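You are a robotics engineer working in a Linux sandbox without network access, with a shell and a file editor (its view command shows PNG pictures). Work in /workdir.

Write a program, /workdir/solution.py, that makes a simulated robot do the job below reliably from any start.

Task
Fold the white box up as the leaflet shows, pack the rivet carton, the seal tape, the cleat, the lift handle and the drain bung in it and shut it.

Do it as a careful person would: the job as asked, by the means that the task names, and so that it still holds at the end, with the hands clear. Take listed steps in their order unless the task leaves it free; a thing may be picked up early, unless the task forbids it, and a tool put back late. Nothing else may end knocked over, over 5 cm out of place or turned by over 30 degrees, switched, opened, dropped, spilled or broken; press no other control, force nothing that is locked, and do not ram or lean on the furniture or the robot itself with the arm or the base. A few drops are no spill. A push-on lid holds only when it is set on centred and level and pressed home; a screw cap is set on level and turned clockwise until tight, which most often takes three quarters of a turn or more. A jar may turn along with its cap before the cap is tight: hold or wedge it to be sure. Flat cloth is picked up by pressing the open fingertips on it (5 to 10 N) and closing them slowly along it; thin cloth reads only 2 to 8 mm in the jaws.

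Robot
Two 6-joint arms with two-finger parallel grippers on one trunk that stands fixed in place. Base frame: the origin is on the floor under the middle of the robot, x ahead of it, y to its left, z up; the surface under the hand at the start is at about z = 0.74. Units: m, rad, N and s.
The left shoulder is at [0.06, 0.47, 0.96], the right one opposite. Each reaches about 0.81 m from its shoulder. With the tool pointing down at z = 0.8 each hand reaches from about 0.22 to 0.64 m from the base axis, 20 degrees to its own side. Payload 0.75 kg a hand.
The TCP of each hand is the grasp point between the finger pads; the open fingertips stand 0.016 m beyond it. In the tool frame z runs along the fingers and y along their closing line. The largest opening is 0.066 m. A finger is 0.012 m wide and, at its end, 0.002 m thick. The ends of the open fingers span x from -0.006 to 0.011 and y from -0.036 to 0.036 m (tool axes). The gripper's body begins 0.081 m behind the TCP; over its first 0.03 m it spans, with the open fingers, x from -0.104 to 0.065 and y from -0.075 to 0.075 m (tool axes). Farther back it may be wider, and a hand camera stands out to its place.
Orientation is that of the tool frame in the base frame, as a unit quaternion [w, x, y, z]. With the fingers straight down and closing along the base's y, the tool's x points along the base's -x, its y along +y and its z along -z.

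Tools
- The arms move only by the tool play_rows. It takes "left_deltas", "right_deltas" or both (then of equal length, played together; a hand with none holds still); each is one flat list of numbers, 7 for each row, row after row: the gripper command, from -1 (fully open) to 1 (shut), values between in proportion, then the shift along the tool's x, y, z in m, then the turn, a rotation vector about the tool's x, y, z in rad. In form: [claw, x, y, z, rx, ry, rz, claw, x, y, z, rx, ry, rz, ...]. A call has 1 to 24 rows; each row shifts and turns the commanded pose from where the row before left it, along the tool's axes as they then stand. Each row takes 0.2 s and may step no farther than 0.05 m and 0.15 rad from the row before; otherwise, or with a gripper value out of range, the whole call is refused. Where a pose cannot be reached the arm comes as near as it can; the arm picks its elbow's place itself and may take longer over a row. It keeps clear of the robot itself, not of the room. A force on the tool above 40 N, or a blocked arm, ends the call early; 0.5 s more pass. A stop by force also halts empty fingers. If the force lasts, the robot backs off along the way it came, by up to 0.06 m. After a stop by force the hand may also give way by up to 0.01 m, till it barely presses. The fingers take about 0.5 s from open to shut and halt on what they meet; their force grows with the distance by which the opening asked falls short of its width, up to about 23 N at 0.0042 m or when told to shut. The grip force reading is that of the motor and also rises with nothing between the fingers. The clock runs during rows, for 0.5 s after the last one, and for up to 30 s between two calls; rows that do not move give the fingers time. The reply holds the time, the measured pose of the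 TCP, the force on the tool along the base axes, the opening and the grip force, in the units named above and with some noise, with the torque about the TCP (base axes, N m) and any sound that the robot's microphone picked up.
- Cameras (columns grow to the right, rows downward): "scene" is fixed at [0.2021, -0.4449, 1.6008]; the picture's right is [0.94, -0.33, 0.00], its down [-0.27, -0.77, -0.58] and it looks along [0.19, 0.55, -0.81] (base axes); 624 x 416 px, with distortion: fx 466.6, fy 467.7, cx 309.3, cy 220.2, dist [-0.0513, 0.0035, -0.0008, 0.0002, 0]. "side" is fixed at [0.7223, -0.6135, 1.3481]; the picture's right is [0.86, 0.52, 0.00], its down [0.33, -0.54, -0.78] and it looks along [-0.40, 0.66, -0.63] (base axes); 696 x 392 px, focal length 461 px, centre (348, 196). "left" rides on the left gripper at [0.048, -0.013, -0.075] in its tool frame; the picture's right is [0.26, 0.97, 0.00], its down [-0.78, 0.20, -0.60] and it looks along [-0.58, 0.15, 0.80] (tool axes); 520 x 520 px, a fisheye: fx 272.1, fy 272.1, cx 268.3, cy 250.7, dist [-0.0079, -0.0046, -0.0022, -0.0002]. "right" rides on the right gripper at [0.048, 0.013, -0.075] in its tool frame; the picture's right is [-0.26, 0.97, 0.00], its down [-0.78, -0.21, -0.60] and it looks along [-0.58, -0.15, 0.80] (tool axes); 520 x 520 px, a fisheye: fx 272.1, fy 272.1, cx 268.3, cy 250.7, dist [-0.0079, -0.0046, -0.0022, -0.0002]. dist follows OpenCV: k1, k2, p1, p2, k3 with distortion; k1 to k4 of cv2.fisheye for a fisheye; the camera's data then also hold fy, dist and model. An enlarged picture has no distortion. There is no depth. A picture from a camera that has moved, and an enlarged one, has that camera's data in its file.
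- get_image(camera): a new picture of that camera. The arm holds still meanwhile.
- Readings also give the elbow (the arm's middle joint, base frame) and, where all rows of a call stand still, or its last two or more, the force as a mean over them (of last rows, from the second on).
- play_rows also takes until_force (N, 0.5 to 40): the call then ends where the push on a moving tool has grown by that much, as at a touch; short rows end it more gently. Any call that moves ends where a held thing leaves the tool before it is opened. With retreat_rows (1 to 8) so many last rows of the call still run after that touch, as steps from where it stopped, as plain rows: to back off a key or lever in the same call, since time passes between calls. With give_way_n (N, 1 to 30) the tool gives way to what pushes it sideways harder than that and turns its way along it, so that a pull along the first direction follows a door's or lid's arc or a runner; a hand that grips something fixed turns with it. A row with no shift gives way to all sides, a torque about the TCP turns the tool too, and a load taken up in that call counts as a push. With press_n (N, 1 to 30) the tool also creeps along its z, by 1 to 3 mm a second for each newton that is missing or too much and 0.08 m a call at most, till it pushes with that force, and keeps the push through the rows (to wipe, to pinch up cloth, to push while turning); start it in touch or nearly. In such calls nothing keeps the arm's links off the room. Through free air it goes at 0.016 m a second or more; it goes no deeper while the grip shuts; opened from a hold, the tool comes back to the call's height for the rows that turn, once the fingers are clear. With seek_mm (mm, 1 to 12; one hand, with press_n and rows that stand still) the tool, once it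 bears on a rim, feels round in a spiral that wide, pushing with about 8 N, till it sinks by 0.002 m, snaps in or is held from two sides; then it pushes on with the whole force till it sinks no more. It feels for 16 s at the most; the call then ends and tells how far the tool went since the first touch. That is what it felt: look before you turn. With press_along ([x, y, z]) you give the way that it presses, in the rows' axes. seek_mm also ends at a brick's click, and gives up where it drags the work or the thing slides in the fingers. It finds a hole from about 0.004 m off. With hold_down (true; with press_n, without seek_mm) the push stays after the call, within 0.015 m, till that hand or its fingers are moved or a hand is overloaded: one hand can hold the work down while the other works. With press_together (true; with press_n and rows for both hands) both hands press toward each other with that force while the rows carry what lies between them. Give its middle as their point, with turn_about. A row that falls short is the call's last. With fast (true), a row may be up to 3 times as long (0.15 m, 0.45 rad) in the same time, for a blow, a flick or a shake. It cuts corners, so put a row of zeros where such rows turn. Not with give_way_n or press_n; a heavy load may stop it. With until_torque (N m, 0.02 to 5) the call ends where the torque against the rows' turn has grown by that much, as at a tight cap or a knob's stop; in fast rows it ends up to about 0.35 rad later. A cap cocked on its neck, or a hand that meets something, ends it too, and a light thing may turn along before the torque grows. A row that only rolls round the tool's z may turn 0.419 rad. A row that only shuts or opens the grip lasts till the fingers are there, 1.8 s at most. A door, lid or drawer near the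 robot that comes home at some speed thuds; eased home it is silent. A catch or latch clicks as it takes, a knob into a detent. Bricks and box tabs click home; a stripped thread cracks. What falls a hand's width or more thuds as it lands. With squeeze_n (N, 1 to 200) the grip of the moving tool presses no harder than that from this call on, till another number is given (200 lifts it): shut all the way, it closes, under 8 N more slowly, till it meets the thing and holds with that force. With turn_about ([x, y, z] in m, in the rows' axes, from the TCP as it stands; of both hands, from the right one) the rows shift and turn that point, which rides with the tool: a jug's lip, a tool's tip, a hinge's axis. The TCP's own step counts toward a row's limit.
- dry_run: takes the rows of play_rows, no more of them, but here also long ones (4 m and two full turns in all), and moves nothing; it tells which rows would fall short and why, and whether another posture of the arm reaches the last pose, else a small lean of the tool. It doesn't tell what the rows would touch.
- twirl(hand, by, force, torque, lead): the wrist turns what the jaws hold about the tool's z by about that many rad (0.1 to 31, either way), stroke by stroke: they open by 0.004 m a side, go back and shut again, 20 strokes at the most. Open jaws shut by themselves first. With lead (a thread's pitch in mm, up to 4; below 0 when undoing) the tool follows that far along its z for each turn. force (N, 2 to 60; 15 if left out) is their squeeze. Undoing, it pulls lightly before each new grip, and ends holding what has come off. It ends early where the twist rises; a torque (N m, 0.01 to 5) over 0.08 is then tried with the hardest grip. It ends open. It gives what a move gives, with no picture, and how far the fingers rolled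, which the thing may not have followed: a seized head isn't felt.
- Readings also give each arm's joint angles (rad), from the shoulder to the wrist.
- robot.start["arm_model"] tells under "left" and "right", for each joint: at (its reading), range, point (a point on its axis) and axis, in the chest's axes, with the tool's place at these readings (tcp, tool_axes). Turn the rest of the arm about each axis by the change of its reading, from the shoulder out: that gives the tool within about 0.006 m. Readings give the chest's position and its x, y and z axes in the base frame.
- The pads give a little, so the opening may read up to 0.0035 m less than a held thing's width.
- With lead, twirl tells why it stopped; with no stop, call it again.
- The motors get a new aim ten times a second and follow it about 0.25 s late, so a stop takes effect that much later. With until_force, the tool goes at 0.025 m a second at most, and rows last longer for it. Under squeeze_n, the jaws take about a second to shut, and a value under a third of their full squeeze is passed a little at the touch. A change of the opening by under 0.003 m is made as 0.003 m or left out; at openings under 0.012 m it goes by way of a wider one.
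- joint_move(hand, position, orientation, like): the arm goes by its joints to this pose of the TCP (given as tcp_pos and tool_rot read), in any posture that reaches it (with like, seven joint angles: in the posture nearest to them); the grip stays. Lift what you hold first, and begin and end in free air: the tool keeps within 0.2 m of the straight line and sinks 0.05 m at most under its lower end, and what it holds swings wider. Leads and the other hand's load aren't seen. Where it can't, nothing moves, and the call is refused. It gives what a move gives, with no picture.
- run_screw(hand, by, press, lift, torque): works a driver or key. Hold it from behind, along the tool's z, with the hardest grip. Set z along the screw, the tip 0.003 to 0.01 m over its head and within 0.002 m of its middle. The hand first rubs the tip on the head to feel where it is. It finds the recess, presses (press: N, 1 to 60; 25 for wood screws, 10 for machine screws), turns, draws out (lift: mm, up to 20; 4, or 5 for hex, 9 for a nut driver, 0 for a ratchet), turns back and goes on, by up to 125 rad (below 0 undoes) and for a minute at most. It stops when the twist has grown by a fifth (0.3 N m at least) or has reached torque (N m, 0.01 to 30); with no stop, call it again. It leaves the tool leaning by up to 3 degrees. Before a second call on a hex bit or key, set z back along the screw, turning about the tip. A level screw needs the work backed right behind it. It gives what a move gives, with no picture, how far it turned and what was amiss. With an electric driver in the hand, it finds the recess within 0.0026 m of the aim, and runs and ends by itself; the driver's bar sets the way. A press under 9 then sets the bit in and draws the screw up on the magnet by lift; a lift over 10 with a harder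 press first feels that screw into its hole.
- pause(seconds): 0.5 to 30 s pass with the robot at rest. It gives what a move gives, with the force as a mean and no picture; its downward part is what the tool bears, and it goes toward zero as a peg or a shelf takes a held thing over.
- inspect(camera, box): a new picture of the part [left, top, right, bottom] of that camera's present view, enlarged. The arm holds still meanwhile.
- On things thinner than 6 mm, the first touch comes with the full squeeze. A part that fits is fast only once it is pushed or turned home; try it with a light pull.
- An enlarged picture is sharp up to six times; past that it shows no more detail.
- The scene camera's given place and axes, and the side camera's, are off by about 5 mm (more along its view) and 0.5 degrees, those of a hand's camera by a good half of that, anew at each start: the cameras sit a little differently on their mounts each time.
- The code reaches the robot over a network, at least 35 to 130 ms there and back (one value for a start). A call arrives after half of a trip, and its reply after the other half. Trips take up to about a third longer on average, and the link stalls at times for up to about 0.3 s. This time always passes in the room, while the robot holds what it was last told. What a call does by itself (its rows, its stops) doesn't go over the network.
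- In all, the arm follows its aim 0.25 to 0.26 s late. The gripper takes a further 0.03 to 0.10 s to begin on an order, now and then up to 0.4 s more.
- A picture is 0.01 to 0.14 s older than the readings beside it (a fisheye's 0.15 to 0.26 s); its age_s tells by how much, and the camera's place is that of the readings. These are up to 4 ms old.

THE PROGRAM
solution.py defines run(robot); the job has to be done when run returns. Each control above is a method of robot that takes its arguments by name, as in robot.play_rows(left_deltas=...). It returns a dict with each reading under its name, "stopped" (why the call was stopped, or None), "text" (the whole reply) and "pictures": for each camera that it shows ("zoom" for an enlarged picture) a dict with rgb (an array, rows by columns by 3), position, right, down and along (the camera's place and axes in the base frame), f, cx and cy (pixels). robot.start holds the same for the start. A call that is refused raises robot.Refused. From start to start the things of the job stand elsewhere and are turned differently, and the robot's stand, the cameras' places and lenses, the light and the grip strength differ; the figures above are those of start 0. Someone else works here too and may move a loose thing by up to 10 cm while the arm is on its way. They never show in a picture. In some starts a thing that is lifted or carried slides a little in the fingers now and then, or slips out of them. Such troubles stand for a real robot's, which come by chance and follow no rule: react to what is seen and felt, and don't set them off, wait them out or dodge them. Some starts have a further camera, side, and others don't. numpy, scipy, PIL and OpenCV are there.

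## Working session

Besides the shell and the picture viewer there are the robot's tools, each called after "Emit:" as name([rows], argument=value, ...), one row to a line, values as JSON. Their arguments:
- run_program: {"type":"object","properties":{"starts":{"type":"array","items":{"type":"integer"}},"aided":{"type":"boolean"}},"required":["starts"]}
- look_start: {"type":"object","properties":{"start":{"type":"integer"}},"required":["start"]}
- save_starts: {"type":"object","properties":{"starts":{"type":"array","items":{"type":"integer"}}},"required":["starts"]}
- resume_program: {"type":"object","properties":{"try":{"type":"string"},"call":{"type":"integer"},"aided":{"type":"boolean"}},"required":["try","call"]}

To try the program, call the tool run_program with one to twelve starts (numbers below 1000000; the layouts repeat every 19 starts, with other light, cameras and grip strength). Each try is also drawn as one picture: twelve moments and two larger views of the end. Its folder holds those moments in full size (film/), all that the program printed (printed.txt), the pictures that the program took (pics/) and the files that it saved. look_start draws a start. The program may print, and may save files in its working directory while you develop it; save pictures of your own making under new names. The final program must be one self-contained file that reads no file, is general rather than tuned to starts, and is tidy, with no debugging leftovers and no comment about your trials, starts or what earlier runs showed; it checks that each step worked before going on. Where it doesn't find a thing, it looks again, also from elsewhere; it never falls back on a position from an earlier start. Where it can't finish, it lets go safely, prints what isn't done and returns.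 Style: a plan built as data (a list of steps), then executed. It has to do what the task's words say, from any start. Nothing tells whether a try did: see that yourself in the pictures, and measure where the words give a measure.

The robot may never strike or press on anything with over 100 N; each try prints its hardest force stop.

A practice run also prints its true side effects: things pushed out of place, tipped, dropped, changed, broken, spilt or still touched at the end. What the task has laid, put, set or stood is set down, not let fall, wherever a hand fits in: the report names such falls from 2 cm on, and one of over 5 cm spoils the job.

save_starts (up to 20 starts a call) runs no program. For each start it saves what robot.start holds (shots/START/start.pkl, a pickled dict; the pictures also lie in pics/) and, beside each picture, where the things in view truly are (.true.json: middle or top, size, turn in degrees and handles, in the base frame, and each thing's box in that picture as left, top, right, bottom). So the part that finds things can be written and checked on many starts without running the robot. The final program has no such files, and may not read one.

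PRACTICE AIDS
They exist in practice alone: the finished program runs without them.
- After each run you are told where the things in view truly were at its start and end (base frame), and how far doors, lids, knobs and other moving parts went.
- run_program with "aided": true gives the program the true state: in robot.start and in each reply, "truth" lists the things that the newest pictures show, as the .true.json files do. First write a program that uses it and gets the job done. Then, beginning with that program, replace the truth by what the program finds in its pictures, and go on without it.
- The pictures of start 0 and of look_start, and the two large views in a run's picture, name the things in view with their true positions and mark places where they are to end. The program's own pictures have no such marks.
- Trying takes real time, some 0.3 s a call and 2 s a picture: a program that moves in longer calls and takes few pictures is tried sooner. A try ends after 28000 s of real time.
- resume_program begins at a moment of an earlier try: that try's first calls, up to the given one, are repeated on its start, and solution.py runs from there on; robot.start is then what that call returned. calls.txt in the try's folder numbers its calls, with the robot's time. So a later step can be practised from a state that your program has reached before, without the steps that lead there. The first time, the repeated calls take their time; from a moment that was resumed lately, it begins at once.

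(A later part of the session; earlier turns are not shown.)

```bash
cd /workdir; sed -n '100,278p' dev/vision.py; cat dev/vt.py
```

```text
        self.locked = {name: 90 for name in NAMES if name.endswith(("front", "far", "ear"))} | {"top": 83, "inner": 97}
        self.angles = self.copy(self.locked).angles

    @property
    def lid_angles(self):
        return [self[name] for name in ("back", "lid", "flap")]

    @property
    def yaw(self):
        return np.arctan2(self.t[1, 0], self.t[0, 0])

    def __getitem__(self, name):
        return np.degrees(self.angles[INDEX[name]])

    def __setitem__(self, name, degrees):
        self.angles[INDEX[name]] = np.radians(degrees)

    def frames(self):
        """For each panel: its transform from the flat blank, a point of its crease, the crease's axis."""
        ts, points, axes = [self.t @ pose(UP * BOARD / 2, np.eye(3))], [self.t[:3, 3]], [UP]
        for k, name in enumerate(NAMES[1:], 1):
            parent, at, out = PANELS[name][:3]
            p, a, t = np.array([*at, 0]) / 1000, np.array([out[1], -out[0], 0.0]), ts[INDEX[parent]]
            r = rotm(a * self.angles[k])
            ts.append(t @ pose(p - r @ p, r))
            points.append(t[:3, :3] @ p + t[:3, 3])
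            axes.append(t[:3, :3] @ a)
        return np.array(ts), np.array(points), np.array(axes)

    def seen_edges(self, eye, pick=slice(None)):
        """Points on the cut edges, their outward normals, the normals of their panels and whether the eye sees them."""
        ts, panel = self.frames()[0], EDGE_PANEL[pick]
        r = ts[panel, :3, :3]
        p, free = np.einsum("nij,nj->ni", r, EDGE_AT[pick]) + ts[panel, :3, 3], np.ones(len(panel), bool)
        for k, t in enumerate(ts):
            a, e = (p - t[:3, 3]) @ t[:3, :3], (eye - t[:3, 3]) @ t[:3, :3]
            i = np.flatnonzero((a[:, 2] * e[2] < 0) & (panel != k) & free)
            if len(i):
                hit = a[i] + (e - a[i]) * (a[i, 2] / (a[i, 2] - e[2]))[:, None]
                free[i[in_polygon(hit, OUTLINES[k])]] = False
        return p, np.einsum("nij,nj->ni", r, EDGE_OUT[pick]), r[:, :, 2], free


class View(Camera):
    """A picture made ready for finding the rims of white board."""

    def __init__(self, pic, name, q=None):
        super().__init__(pic)
        self.name, self.q, self.given = name, q, self.t.copy()
        rgb = cv2.GaussianBlur(self.rgb.astype(np.float32), (0, 0), 0.8)
        self.white = np.percentile(rgb[..., 0], 95)
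        self.blue = rgb[..., 2] / self.white
        smooth = cv2.GaussianBlur(rgb, (0, 0), 1.2)
        self.pale = (smooth[..., 2] + 1) / (smooth[..., 0] + 1)
        self.dark = smooth[..., 0] < 0.45 * self.white
        bulk = cv2.morphologyEx((self.dark & (self.pale > 0.7)).astype(np.uint8), cv2.MORPH_OPEN, np.ones((7, 7)))
        self.hidden = cv2.dilate(bulk, np.ones((9, 9))).astype(np.float32)

    def to_rim(self):
        """For each of twelve directions: how far each pixel is from a step that way from white to brown."""
        gx, gy = (cv2.Sobel(-self.pale, cv2.CV_32F, k, 1 - k) for k in (1, 0))
        steps = (cv2.Canny(np.int16(gx * 1000), np.int16(gy * 1000), 110, 220, L2gradient=True) > 0) & (self.hidden == 0)
        way = np.arctan2(gy, gx)
        return np.array([cv2.distanceTransform(np.uint8(~(steps & (np.cos(way - k * np.pi / 6) > 0.9))), cv2.DIST_L2, 3)
                         for k in range(12)])

    def to_line(self):
        """How far each pixel is from a thin dark line."""
        dip = cv2.morphologyEx(self.blue, cv2.MORPH_BLACKHAT, np.ones((11, 11)))
        return cv2.distanceTransform(np.uint8((dip < 0.07) | (self.hidden > 0)), cv2.DIST_L2, 3)

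    def support(self, p, n, slack):
        """How well (0 to 1) rim points with pixel normals n lie on such steps, when they may be off by slack (m)."""
        u = np.round(self.project(p)).astype(int)
        inside = np.clip(u, 0, np.array(self.pale.shape[::-1]) - 1)
        way = np.round(np.arctan2(n[:, 1], n[:, 0]) * 6 / np.pi).astype(int) % 12
        reach = 1.5 + slack * self.f[0] / np.linalg.norm(p - self.t[:3, 3], axis=-1)
        return np.maximum(1 - self.to_rim[way, inside[..., 1], inside[..., 0]] / reach, 0) * (u == inside).all(-1)

    def rims(self, box, pick=slice(None)):
        """The rims of the faces turned to the camera: points, pixels, outward pixel normals, whether in sight."""
        p, out, face, free = box.seen_edges(self.t[:3, 3], pick)
        slant = self.facing(p, face)
        p = p + face * (np.sign(slant) * BOARD / 2)[:, None]
        u = self.project(p)
        t = self.project(p + 1e-4 * np.cross(face, out)) - u
        n = np.column_stack([t[:, 1], -t[:, 0]]) / np.maximum(np.linalg.norm(t, axis=1), 1e-9)[:, None]
        n *= np.sign(((self.project(p + 1e-4 * out) - u) * n).sum(1))[:, None]
        return p, u, n, free & (np.abs(slant) > 0.1)

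    def facing(self, p, normal):
        """The cosines between normals and the way to the camera; zero where the picture does not show the point."""
        ray = self.t[:3, 3] - p
        shown = (ray @ self.t[:3, 2] < -0.02) & (sample(self.hidden, self.project(p), 1.0) < 0.01)
        return shown * (ray * normal).sum(1) / np.linalg.norm(ray, axis=1)

    def evidence(self, box, pick):
        """How much speaks for these edges: steps from white to brown at the rims, dark lines where a cut faces the camera."""
        p, out, _, free = box.seen_edges(self.t[:3, 3], pick)
        rim, _, n, shown = self.rims(box, pick)
        steps = self.support(rim, n, 0.003)[shown & ((out[:, 2] > -0.7) | (p[:, 2] > TABLE + 0.012))]
        reach = 1.5 + 0.002 * self.f[0] / np.linalg.norm(p - self.t[:3, 3], axis=1)
        lines = np.maximum(1 - sample(self.to_line, self.project(p)) / reach, 0) - 0.3
        return steps.sum() + lines[free & (self.facing(p, out) > 0.4)].sum()


def nudged(t, x):
    return pose(t[:3, 3] + x[:3], rotm(x[3:]) @ t[:3, :3])


def difference(a, b):
    return np.r_[a[:3, 3] - b[:3, 3], rotv(a[:3, :3] @ b[:3, :3].T)]


def refine(box, views, reaches, place, creases, slack):
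    """Fit the box's place, its creases and the cameras to the rims seen; the last three are how far each may be off."""
    n = 6 + len(NAMES)
    sigma = np.maximum(np.r_[place, creases, np.tile(slack, len(views))], 1e-7)
    x, before, cams = np.zeros(len(sigma)), box.copy(), [v.t.copy() for v in views]
    for reach in reaches:
        _, points, axes = box.frames()
        found = []
        for j, v in enumerate(views):
            p, u, nrm, free = v.rims(box)
            v.sought, v.matched = free, np.zeros(len(p), bool)
            if not free.any():
                continue
            i = np.flatnonzero(free)
            off, depth = find_steps(v.blue, u[i], nrm[i], reach, v.hidden)
            i, off = i[depth > 0.06], off[depth > 0.06]
            v.matched[i] = np.abs(off) < 1.3
            p, u, nrm = p[i], u[i], nrm[i]
            g = np.column_stack([((v.project(p + 1e-5 * e) - u) * nrm).sum(1) / 1e-5 for e in np.eye(3)])
            jac = np.zeros((len(i), len(x)))
            jac[:, :3], jac[:, 3:6] = g, np.cross(p - box.t[:3, 3], g)
            jac[:, 6:n] = (np.cross(axes[None], p[:, None] - points[None]) * g[:, None]).sum(2) * CARRIED[EDGE_PANEL[i]]
            jac[:, n + 6 * j:n + 6 * j + 6] = -np.hstack([g, np.cross(p - v.t[:3, 3], g)])
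            found.append((jac * sigma, off, np.hypot(0.7, 0.0007 * np.linalg.norm(g, axis=1))))
        if not found:
            return np.zeros((len(x), len(x)))
        jac, off, noise = (np.concatenate(a) for a in zip(*found))
        dx = np.zeros(len(x))
        for scale in (0.7, 0.4, 0.25, 0.25):
            w = noise ** -2.0 / (1 + ((off - jac @ dx) / (scale * reach + 0.3)) ** 2) ** 2
            info = jac.T * w @ jac
            dx = np.linalg.solve(info + np.eye(len(x)), jac.T * w @ off - x / sigma)
        x += dx * sigma
        box.t, box.angles = nudged(before.t, x[:6]), before.angles + x[6:n]
        for j, v in enumerate(views):
            v.t = nudged(cams[j], x[n + 6 * j:n + 6 * j + 6])
    return info / np.outer(sigma, sigma)


def seek_place(box, views, shift, turn, pick=slice(None)):
    """Move the box on the table, by up to shift and turn, to where its rims are best seen."""
    cell = max(shift / 14, 0.003)
    offsets = table_grid((0, 0), round(shift / cell) * cell, cell, 0).reshape(-1, 1, 3)
    rims, centre, best = [v.rims(box, pick) for v in views], box.t[:3, 3], (-1, None)
    for a in np.linspace(-turn, turn, 1 + 2 * int(turn * 0.15 / cell + 0.5)):
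        score = sum(v.support((p[free][::2] - centre) @ rz(a).T + centre + offsets, n[free][::2], 1.5 * cell).sum(1)
                    for v, (p, _, n, free) in zip(views, rims))
        score = (score + 1) * (1 - 0.1 * (offsets[:, 0] ** 2).sum(1) / shift ** 2 - 0.1 * (a / turn) ** 2)
        best = max(best, (score.max(), np.r_[offsets[score.argmax(), 0], 0, 0, a]), key=first)
    box.t = nudged(box.t, best[1])


def seek_crease(box, views, name, low, high):
    """Set a crease to the angle at which the rims that it carries are best seen."""
    pick, prior = np.flatnonzero(CARRIED[EDGE_PANEL, INDEX[name]]), box[name]

    def score(angle):
        return sum(v.evidence(box.copy({name: angle}), pick) for v in views) - 4 * min(abs(angle - prior) / 30, 1)

    box[name] = max(np.arange(low, high + 1, 2.0), key=score)


def table_grid(centre, half, cell, z):
exec(open('/workdir/dev/load.py').read())
TRUE_NAME = {'front wall': 'front', 'wall top': 'top', 'inner wall': 'inner', 'back wall': 'back', 'lid': 'lid', 'lid flap': 'flap'}
for a_, b_ in (('left', 'near'), ('right', 'far')):
    TRUE_NAME.update({a_ + ' side': b_, a_ + ' front ear': b_ + ' front ear', a_ + ' back ear': b_ + ' back ear', a_ + ' lid wing': b_ + ' wing'})
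def short(n): return ''.join(w[0] for w in n.split()) if ' ' in n else n
def view_of(run,e):
    d=glob.glob(f'/workdir/runs/{run}*')[0]; t=e['t']
    v=View(dict(rgb=cv2.imread(glob.glob(f"{d}/p{e['n']:03d}_*")[0])[:,:,::-1].copy(),f=e['f'][0],fy=e['f'][1],cx=e['c'][0],cy=e['c'][1],model=e['model'],dist=e['dist'],right=t[:3,0],down=t[:3,1],along=t[:3,2],position=t[:3,3]),e['name'],e['q'])
    return v
def true_box(es,box):
    b=box.copy(); seen=set()
    for e in es:
        for t in e.get('truth') or []:
            if t['name']=='white box': b.t=Box(*t['centre'][:2],np.radians(t['yaw'])).t
            elif 'now' in t and t['name'][10:] in TRUE_NAME: b[TRUE_NAME[t['name'][10:]]]=t['now']; seen.add(TRUE_NAME[t['name'][10:]])
    return b,seen
def draw(v,box):
    im=v.rgb[:,:,::-1].copy(); p,u,n,free=v.rims(box)
    for q in u[free]: cv2.circle(im,tuple(np.round(q).astype(int)),1,(0,0,255),-1)
    return im
def sheet(ims,h=420,cols=4,f='/workdir/pics/a.png'):
    ims=[cv2.resize(i,(int(i.shape[1]*h/i.shape[0]),h),interpolation=cv2.INTER_AREA) for i in ims]
    rows=[np.hstack(ims[k:k+cols]) for k in range(0,len(ims),cols)]; W=max(r.shape[1] for r in rows)
    cv2.imwrite(f,np.vstack([np.pad(r,((0,0),(0,W-r.shape[1]),(0,0))) for r in rows]))
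def watch_at(run,n):
    j,log=load(run); k,loose=log[n]['watch']; es=[log[i] for i in range(n-k+1,n+1)]
    b=Box(0,0,0); b.t,b.angles=es[0]['box'][0].copy(),es[0]['box'][1].copy()
    return b,[view_of(run,e) for e in es],loose,es
def crop(v,im,p,r):
    u=v.project(p); k=int(v.f[0]*r/np.linalg.norm(p-v.t[:3,3])); return cv2.getRectSubPix(im,(2*k,2*k),tuple(map(float,u)))
_watch_at=watch_at
def watch_at(run,n):
    b,V,loose,es=_watch_at(run,n)
    if abs(b['top']-83)<1e-3: a=b.angles.copy(); b.lock(); b.angles=a
    return b,V,loose,es
def drawm(v,box):
    im=v.rgb[:,:,::-1].copy(); p,u,n,free=v.rims(box)
    for q,m in zip(u[free],v.matched[free]): cv2.circle(im,tuple(np.round(q).astype(int)),1+(len(im)>600),(0,200,0) if m else (0,0,255),-1)
    return im
```

```bash
cd /workdir; cat > /tmp/a.py <<'E'
exec(open('/workdir/dev/vt.py').read())
b,V,loose,es=watch_at('068_start3',121); tb,seen=true_box(es,b)
pick=np.flatnonzero(CARRIED[EDGE_PANEL, INDEX['far']])
print([ (n,round(b[n])) for n in loose], loose)
for v in V: print(v.name,[int(v.evidence(b.copy({'far':a}),pick)) for a in range(40,100,4)], int(v.evidence(tb,pick)))
sheet([draw(v,tb) for v in V]+[v.rgb[:,:,::-1] for v in V],420,len(V))
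E
python3 /tmp/a.py
```

```text
[('far', 87), ('far front ear', 0), ('far back ear', -1)] {'far': (10, 120), 'far front ear': (-50, 10), 'far back ear': (-50, 10)}
scene [-16, -15, -12, -6, 4, 4, 12, 39, 46, 29, 3, 6, 21, -7, -16] 30
left [-2, -6, -12, -14, -15, -15, -15, -11, -7, 0, 4, 43, 22, -11, -13] 34
side [41, 40, 26, 3, -16, -17, -18, -16, -15, -15, -16, -15, -16, -18, -17] -2
```

View /workdir/pics/a.png

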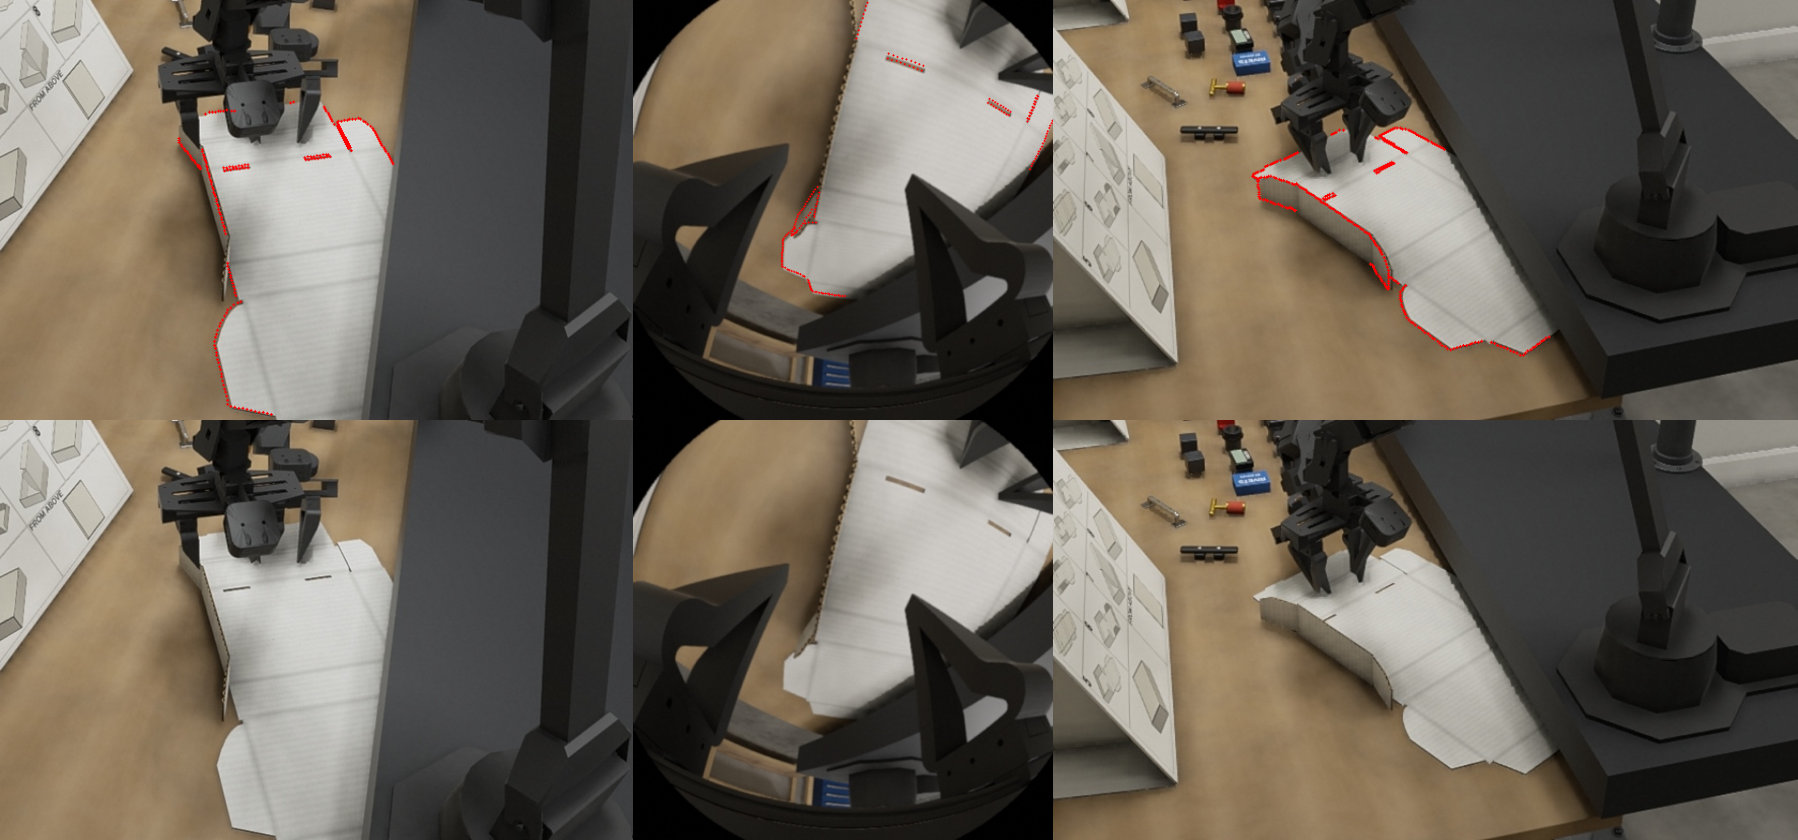

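```bash
cd /workdir; cat > /tmp/a.py <<'E'
exec(open('/workdir/dev/vt.py').read())
ims=[]
for run,n in (('068_start3',121),('068_start1',278),('068_start1',489),('068_start14',323)):
    j,log=load(run)
    n=max(k for k,e in log.items() if 'watch' in e and k<=n+2)
    b,V,loose,es=watch_at(run,n); print(run,n,loose)
    for v in V[:3]:
        bright=v.blue>0.8; w=np.median(v.pale[bright]) if bright.any() else 1
        print(v.name, round(w,2), np.percentile(v.pale[~v.dark],[5,25,50]).round(2))
        im=cv2.applyColorMap(np.uint8(np.clip((v.pale/w-0.4)/0.7,0,1)*255),cv2.COLORMAP_JET)
        ims+=[v.rgb[:,:,::-1],im]
sheet(ims,270,6)
E
python3 /tmp/a.py; nproc; ls runs | sed 's/_start.*//' | uniq -c | awk '$1>0{printf "%s:%s ",$2,$1}' | cut -c250-
```

```text
068_start3 121 {'far': (10, 120), 'far front ear': (-50, 10), 'far back ear': (-50, 10)}
scene 0.97 [0.61 0.64 0.67]
left 0.96 [0.59 0.63 0.92]
side 0.94 [0.59 0.62 0.65]
068_start1 278 None
scene 0.94 [0.56 0.59 0.63]
left 0.93 [0.68 0.86 0.9 ]
side 0.97 [0.58 0.61 0.67]
068_start1 375 {'back': (np.float64(-12.589763309686877), np.float64(11.410236690313123))}
scene 0.93 [0.56 0.59 0.61]
left 0.92 [0.56 0.83 0.89]
side 0.97 [0.58 0.6  0.63]
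068_start14 325 {'back': (np.float64(-11.022395891591525), np.float64(12.977604108408475))}
scene 0.93 [0.56 0.59 0.61]
left 0.92 [0.56 0.82 0.89]
side 0.97 [0.58 0.61 0.63]
2
:1 045:1 046:1 047:1 048:1 049:1 050:1 051:2 052:4 053:1 054:1 055:6 056:1 057:1 058:1 059:1 060:6 061:1 062:1 063:1 064:1 065:1 066:1 067:1 068:6 
```

View /workdir/pics/a.png

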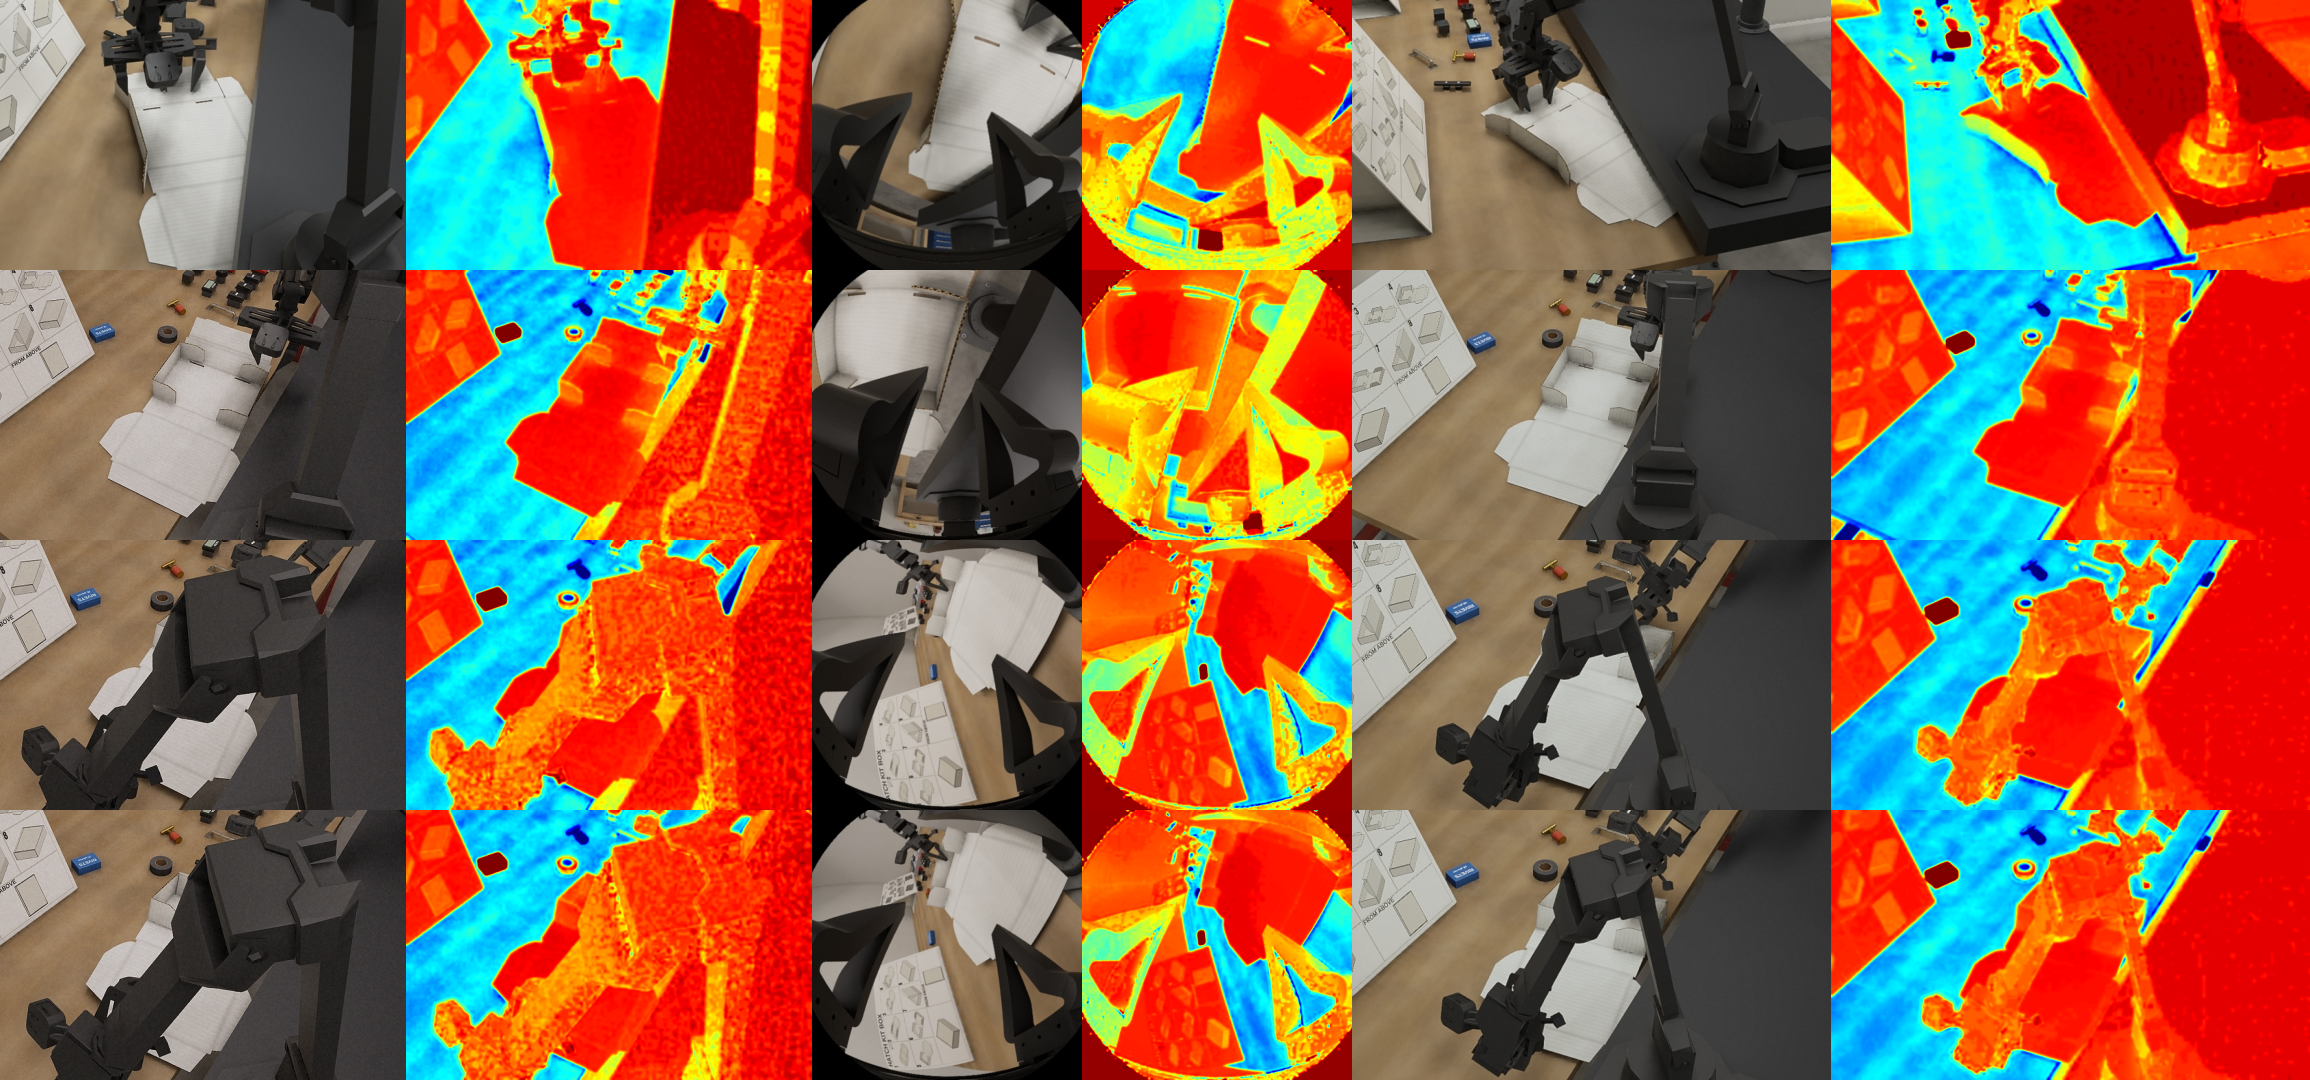

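```bash
cd /workdir; cat dev/ed.py dev/load.py; sed -n '1,200p' dev/devtools.py | grep -n "def \|class " 
```

```text
def ed(name,*pairs):
    p=f'/workdir/dev/{name}.py'; s=open(p).read()
    for a,b in zip(pairs[::2],pairs[1::2]):
        if a not in s: print('MISSING in',name,':',a[:70])
        s=s.replace(a,b)
    open(p,'w').write(s)
def put(name,text):
    """replace (or append) the functions / methods given in text, by name"""
    import re
    p=f'/workdir/dev/{name}.py'; s=open(p).read()
    text=text.strip('\n'); ind=re.match(r' *',text).group()
    last=None
    for blk in re.split(rf'\n+(?={ind}(?:def|class) )',text):
        head=re.match(rf'{ind}(def|class) \w+',blk).group()
        m=re.search(rf'^{head}\b.*?(?=\n+ {{0,{len(ind)}}}[^ \n]|\n*\Z)',s,re.S|re.M)
        if m: s=s[:m.start()]+blk+s[m.end():]; last=m.start()+len(blk)
        elif last: blk=('\n\n' if ind else '\n\n\n')+blk; s=s[:last]+blk+s[last:]; last+=len(blk)
        else: s=s.rstrip('\n')+('\n\n' if ind else '\n\n\n')+blk+'\n'
    open(p,'w').write(s)
def cut(name,*fns):
    import re
    p=f'/workdir/dev/{name}.py'; s=open(p).read()
    for fn in fns:
        ind=re.search(rf'^( *)(def|class) {fn}\b',s,re.M).group(1)
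        s=re.sub(rf'^{ind}(def|class) {fn}\b.*?(\n+(?= {{0,{len(ind)}}}[^ \n])|\Z)','',s,count=1,flags=re.S|re.M)
    open(p,'w').write(s)
exec(open('/workdir/dev/off.py').read())
import zlib,glob
def unplain(o):
    if isinstance(o, dict):
        d = {k: unplain(v) for k, v in o.items()}
        if '__cls' in d:
            x = object.__new__(globals()[d.pop('__cls')]); x.__dict__.update(d); return x
        return d
    if isinstance(o, (list, tuple)): return type(o)(unplain(v) for v in o)
    return o
def load(run,n=None):
    d=glob.glob(f'/workdir/runs/{run}*')[0]
    n=n or max(int(f.split('_')[-1][:-4]) for f in glob.glob(d+'/snap_*'))
    return unplain(pickle.loads(zlib.decompress(open(f'{d}/snap_{n}.pkl','rb').read()))[1]),{e['n']:e for e in pickle.load(open(d+'/log.pkl','rb'))}
8:def print(*a, **k): builtins.print(*a, **k, file=_out, flush=True)
9:class Spy:
10:    def __init__(s, robot): s._r, s.start, s.Refused, s.n, s.log, s.rig = robot, robot.start, robot.Refused, 0, [], None
11:    def __getattr__(s, name):
12:        def call(**kw):
24:def look_logged(self, name, at=None, radius=None):
32:def truth_line(est=False, loose=()):
42:def snap(tag):
45:    def plain(o):
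53:def unplain(o):
61:def run(robot):
71:def show(tag, *hands):
74:def peek(u=0, v=0, r=0.2, cams=('scene',), w=20):
77:def true_angle(name):
84:def short(n): return ''.join(w[0] for w in n.split()) if ' ' in n else n
87:def move_checked(self, speed=0.1, rest=0, trims=None, squeeze=200, **paths):
96:def where(): return '>'.join(f.name for f in traceback.extract_stack() if hasattr(Job, f.name))
98:def why(**paths):
102:def compare(box, views, matched, sought, loose):
109:def note_thing(thing, score, t):
114:def note_place(stay, best, paths):
```

```bash
cd /workdir; sed -i "s|glob.glob(f'/workdir/runs/{run}\*')\[0\]|sorted(glob.glob(f'/workdir/runs/{run}*'))[0]|" dev/load.py dev/vt.py; grep -n "glob" dev/poses.py dev/tips.py | cut -c1-150
cat > dev/evw.py <<'E'
exec(open('/workdir/dev/vt.py').read())
import sys,os,functools,time
from multiprocessing import Pool
load=functools.lru_cache(None)(load)
def job(run):
    try: j,log=load(run)
    except Exception as e: return run,0,[],[]
    out=[];c=0;R=[]
    for n,e in log.items():
        if 'watch' in e and (e['watch'][1] or os.environ.get('ALL')):
            b,V,loose,es=watch_at(run,n); tb,seen=true_box(es,b); loose=loose or {}
            r=locate(b,V,.13 if sum(v.name in HANDS for v in V)==2 else .025,loose); c+=1
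            bad=[f'{short(k)}{b[k]:.0f}/{tb[k]:.0f}@{n}' for k in loose if k in seen and abs(tb[k]-b[k])>(9 if 'ear' in k else 5)]
            d=np.linalg.norm(b.t[:2,3]-tb.t[:2,3])*1000
            if d>9: bad+=[f'd{d:.0f}@{n}']
            out+=bad
            ratio=r[0].sum()/r[1].sum()
            st=sum(v.stray(b.seen_edges(v.t[:3,3])[0],0.004).sum() for v in V)/r[1].sum() if hasattr(View,'stray') else 0
            R.append((ratio,st,bool(bad),run,n))
    return run,c,out,R
if __name__=='__main__':
    runs=[os.path.basename(d) for a in sys.argv[1:] for d in sorted(glob.glob(f'/workdir/runs/{a}*'))]
    t=time.time(); A=[]
    for run,c,out,R in Pool(2).map(job,runs,1):
        A+=R
        if out: print(run,c,*out)
    pickle.dump(A,open('/tmp/evw.pkl','wb'))
    print(len(A),'looks',sum(a[2] for a in A),'bad',int(time.time()-t),'s')
E
export OMP_NUM_THREADS=1 OPENBLAS_NUM_THREADS=1; python3 dev/evw.py 052 053 054 055 060 066 068
```

```text
dev/poses.py:1:import pickle,sys,glob,numpy as np
dev/poses.py:3:  for d in sorted(glob.glob(f'/workdir/runs/{r}*')):
052_start3 6 nbe3/86@195
054_start0 16 back75/50@548 lid91/41@548
055_start14 19 d9@313 d9@323 d9@337
055_start7 28 fw60/74@316
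068_start1 33 d25@263 d10@278 d18@307 fw87/95@329 back47/38@489 d17@489 back124/64@539 d158@539 d133@547 back92/81@555 lid38/18@555 d205@555
068_start14 18 d16@325 back2/-5@338 d10@338 d11@350 back2/-6@363 d9@363 d13@375
068_start2 14 front93/40@296 d26@296 front90/83@348 d43@348 top9/46@359 inner99/65@359
068_start7 23 fw62/74@299
313 looks 23 bad 174 s
```

```bash
cd /workdir; cp -r dev /tmp/dev_ctx9; python3 - <<'E'
exec(open('/workdir/dev/ed.py').read())
ed('vision','''    def support(self, p, n, slack):''','''    @functools.cached_property
    def bare(self):
        """How deep each pixel lies in the bare, brown table."""
        brown = self.pale < 0.72 * np.percentile(self.pale[~self.dark], 95)
        return cv2.distanceTransform(np.uint8(brown & (self.hidden == 0)), cv2.DIST_L2, 3)

    def pixels(self, p, length):
        """How many pixels a length spans at these points."""
        return 1.5 + length * self.f[0] / np.linalg.norm(p - self.t[:3, 3], axis=-1)

    def stray(self, p, slack):
        """How clearly (0 to 1) the table shows where these points of board should be."""
        return np.clip(sample(self.bare, self.project(p), 0.0) / self.pixels(p, slack) - 0.5, 0, 1)

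    def support(self, p, n, slack):''',
'''        reach = 1.5 + slack * self.f[0] / np.linalg.norm(p - self.t[:3, 3], axis=-1)
        return np.maximum(1 - self.to_rim[way, inside[..., 1], inside[..., 0]] / reach, 0) * (u == inside).all(-1)''',
'''        return np.maximum(1 - self.to_rim[way, inside[..., 1], inside[..., 0]] / self.pixels(p, slack), 0) * (u == inside).all(-1)''',
'''        reach = 1.5 + 0.002 * self.f[0] / np.linalg.norm(p - self.t[:3, 3], axis=1)
        lines = np.maximum(1 - sample(self.to_line, self.project(p)) / reach, 0) - 0.3
        return steps.sum() + lines[free & (self.facing(p, out) > 0.4)].sum()''',
'''        lines = np.maximum(1 - sample(self.to_line, self.project(p)) / self.pixels(p, 0.002), 0) - 0.3
        return steps.sum() + lines[free & (self.facing(p, out) > 0.4)].sum() - 1.5 * self.stray(p, 0.004).sum()''')
E
sed -n '/^def sample/,/^def /p' dev/base.py; export OMP_NUM_THREADS=1 OPENBLAS_NUM_THREADS=1; python3 dev/evw.py 052 053 054 055 060 066 068
python3 - <<'E'
import pickle,numpy as np
A=pickle.load(open('/tmp/evw.pkl','rb'))
print('bad',[(round(a[0],2),round(a[1],2),a[3][2:3]+a[3][9:],a[4]) for a in A if a[2]])
G=[a for a in A if not a[2]]
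print('good, most stray',[(round(a[0],2),round(a[1],2),a[3][2:3]+a[3][9:],a[4]) for a in sorted(G,key=lambda a:-a[1])[:8]])
print('good, least ratio',[(round(a[0],2),round(a[1],2),a[3][2:3]+a[3][9:],a[4]) for a in sorted(G)[:8]])
E
```

```text
def sample(img, px, border=0.0):
    px = np.clip(np.asarray(px, np.float32), -50, 5000)
    flat = px.reshape(-1, px.shape[-2], 2)
    out = cv2.remap(img, flat[..., 0], flat[..., 1], cv2.INTER_LINEAR, borderValue=border)
    return out.reshape(px.shape[:-1] + img.shape[2:])


def find_steps(img, u, n, reach, hidden=None):
052_start14 6 nbe1/-23@142
052_start3 6 nbe3/86@195
054_start0 16 back82/50@548 lid83/41@548 flap69/59@548
055_start1 20 nbe-4/-15@117
055_start14 19 d10@313 d9@337
055_start7 28 fw61/74@316
068_start1 33 ffe24/-10@75 nbe-3/-14@115 d20@263 d10@278 d15@307 fw89/95@329 back47/38@489 d17@489 lid123/-0@502 flap25/66@502 back106/64@539 d161@539 lid34/48@547 d136@547 back114/81@555 lid37/18@555 d200@555
068_start14 18 d17@325 back2/-5@338 d10@338 d12@350 back2/-6@363 d9@363 d12@375
068_start2 14 front48/40@296 d25@296 front33/39@307 inner100/2@307 front94/83@348 d44@348 top9/46@359 inner99/65@359
068_start3 6 ffe-3/-19@121
068_start7 23 fw67/74@299
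313 looks 29 bad 176 s
bad [(np.float64(0.85), np.float64(0.0), '214', 142), (np.float64(0.79), np.float64(0.01), '23', 195), (np.float64(0.54), np.float64(0.02), '40', 548), (np.float64(0.88), np.float64(0.0), '51', 117), (np.float64(0.71), np.float64(0.0), '514', 313), (np.float64(0.56), np.float64(0.0), '514', 337), (np.float64(0.58), np.float64(0.02), '57', 316), (np.float64(0.82), np.float64(0.01), '81', 75), (np.float64(0.88), np.float64(0.0), '81', 115), (np.float64(0.2), np.float64(0.08), '81', 263), (np.float64(0.29), np.float64(0.09), '81', 278), (np.float64(0.24), np.float64(0.13), '81', 307), (np.float64(0.63), np.float64(0.0), '81', 329), (np.float64(0.41), np.float64(0.02), '81', 489), (np.float64(0.46), np.float64(0.0), '81', 502), (np.float64(0.06), np.float64(1.41), '81', 539), (np.float64(0.06), np.float64(1.92), '81', 547), (np.float64(0.11), np.float64(1.16), '81', 555), (np.float64(0.24), np.float64(0.18), '814', 325), (np.float64(0.52), np.float64(0.01), '814', 338), (np.float64(0.13), np.float64(0.27), '814', 350), (np.float64(0.5), np.float64(0.01), '814', 363), (np.float64(0.19), np.float64(0.19), '814', 375), (np.float64(0.12), np.float64(0.11), '82', 296), (np.float64(0.57), np.float64(0.07), '82', 307), (np.float64(0.12), np.float64(0.33), '82', 348), (np.float64(0.68), np.float64(0.0), '82', 359), (np.float64(0.77), np.float64(0.01), '83', 121), (np.float64(0.59), np.float64(0.0), '87', 299)]
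good, most stray [(np.float64(0.63), np.float64(0.27), '511', 380), (np.float64(0.58), np.float64(0.18), '511', 441), (np.float64(0.57), np.float64(0.15), '511', 460), (np.float64(0.56), np.float64(0.13), '511', 436), (np.float64(0.54), np.float64(0.13), '511', 451), (np.float64(0.63), np.float64(0.13), '511', 389), (np.float64(0.57), np.float64(0.13), '511', 426), (np.float64(0.61), np.float64(0.12), '511', 365)]
good, least ratio [(np.float64(0.32), np.float64(0.03), '57', 533), (np.float64(0.33), np.float64(0.03), '51', 272), (np.float64(0.37), np.float64(0.03), '514', 323), (np.float64(0.4), np.float64(0.01), '40', 556), (np.float64(0.41), np.float64(0.03), '514', 328), (np.float64(0.47), np.float64(0.05), '81', 292), (np.float64(0.48), np.float64(0.0), '514', 351), (np.float64(0.48), np.float64(0.0), '40', 522)]
```

```bash
cd /workdir; python3 - <<'E'
exec(open('/workdir/dev/ed.py').read())
ed('vision','''        steps = self.support(rim, n, 0.003)[shown & ((out[:, 2] > -0.7) | (p[:, 2] > TABLE + 0.012))]
''','''        steps = shown * self.support(rim, n, 0.003) - 1.5 * self.stray(p, 0.004)
''','''        return steps.sum() + lines[free & (self.facing(p, out) > 0.4)].sum() - 1.5 * self.stray(p, 0.004).sum()''',
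'''        return steps[(out[:, 2] > -0.7) | (p[:, 2] > TABLE + 0.012)].sum() + lines[free & (self.facing(p, out) > 0.4)].sum()''')
E
W=200 bash dev/p.sh 068_start14 312 | head -20; W=200 bash dev/p.sh 068_start1 250 | head -20
cat > /tmp/a.py <<'E'
exec(open('/workdir/dev/vt.py').read())
ims=[]
for run,n in (('068_start14',325),('068_start1',263)):
    b,V,loose,es=watch_at(run,n)
    print([t for t in es[1]['truth'] if t['name'] in ('white box','white box lid flap')])
    ims+=[draw(v,b) for v in V[1:3]]
    locate(b,V,.012,loose)
    ims+=[drawm(v,b) for v in V[1:3]]
sheet(ims,480,4)
E
python3 /tmp/a.py
```

```text
== 312 press the tabs home
seen 316 279/535 off[-6 -2]0 fbe=85(90) nbe=86(90)
seen 325 187/487 back~-20 off[-11 -11]-2 tilt 17 nbe=85(90)
?? call 326 (-36, 'left table', 0) stand_lid>take
TROUBLE 325 lift the lid off the table - no room (left table) ['stand_lid', 'take']
pic 326 off[-11 -11]-2 tilt 17
seen 338 574/1097 back~2 off[-10 -2]-1 tilt 2 back=-5(2) fbe=85(90) nbe=85(90)
seen 342 388/678 off[-8 -3]-1 tilt 2 back=-5(0) fbe=85(90) nbe=85(90)
seen 350 82/382 back~7 off[-7 -13]-0 tilt 18 nbe=85(90)
TROUBLE 350 lift the lid off the table - the box is not seen where it should be ['stand_lid', 'watch']
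pic 351 off[-7 -4]-1 tilt 18
seen 363 568/1115 back~2 off[-9 -2]-0 tilt 2 back=-6(2) fbe=85(90) nbe=85(90)
seen 367 365/676 off[-9 -4]-0 tilt 2 fbe=85(90) nbe=85(90)
seen 375 53/384 back~8 off[-8 -8]-1 tilt 19 nbe=85(90)
TROUBLE 375 lift the lid off the table - the box is not seen where it should be ['stand_lid', 'watch']
pic 376 off[-9 -5]-1 tilt 19
== 376 end
seen 253 514/753 off[-5 -1]-1
seen 263 400/554 back~1 off[-4 2]-0 tilt 21
seen 273 290/510 back~41 off[-5 -2]-0
== 273 lift the lid off the table
seen 278 79/336 back~64 off[-4 -5]0
TROUBLE 278 fold the far wing - the box is not seen where it should be ['fold_wing', 'watch']
pic 279 off[-5 -2]-0
seen 292 564/1156 back~40 fw~1 off[-5 0]-0 back=40 fw=0
seen 296 302/564 off[-4 -5]-0
seen 307 255/532 back~40 off[-4 -3]0
seen 316 471/824 back~40 fw~74 off[-5 -3]-1 fw=74
== 316 fold the far wing
seen 320 332/573 back~41 off[-5 -3]-1
!! call 322 LEFT l17
323 far wing | l [56.2 192.3 95.1] e[0.2 2.3 -2.4] F[2.5 -0.6 -0.2] g13.5
pic 324 off[-5 -2]0 fw=165
seen 329 417/648 back~37 fw~90 off[-4 0]-0 fw=95(90)
== 329 crease the far wing
seen 333 399/734 back~35 off[-5 0]-0
seen 343 422/704 back~37 nw~72 off[-4 0]-0 flap=-4 nw=74
[{'name': 'white box', 'centre': [0.325, 0.113, 0.764], 'size': [0.203, 0.153, 0.003], 'yaw': 7.0, 'tilt': 17, 'foot_top_z': [0.74, 0.788]}, {'name': 'white box lid flap', 'centre': [0.293, 0.394, 0.752], 'handles': [[0.292, 0.406, 0.75]], 'moves': 'turns', 'axis': [0.99, 0.11, 0.0], 'pivot': [0.295, 0.374, 0.756], 'now': 0.6, 'shut_open': [90.0, 0.0]}]
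[{'name': 'white box', 'centre': [0.368, 0.074, 0.769], 'size': [0.203, 0.153, 0.003], 'yaw': -1.0, 'tilt': 21, 'foot_top_z': [0.74, 0.798]}, {'name': 'white box lid flap', 'centre': [0.371, 0.345, 0.868], 'handles': [[0.371, 0.357, 0.873]], 'moves': 'turns', 'axis': [1.0, -0.01, 0.0], 'pivot': [0.37, 0.326, 0.861], 'now': 0.5, 'shut_open': [90.0, 0.0]}]
```

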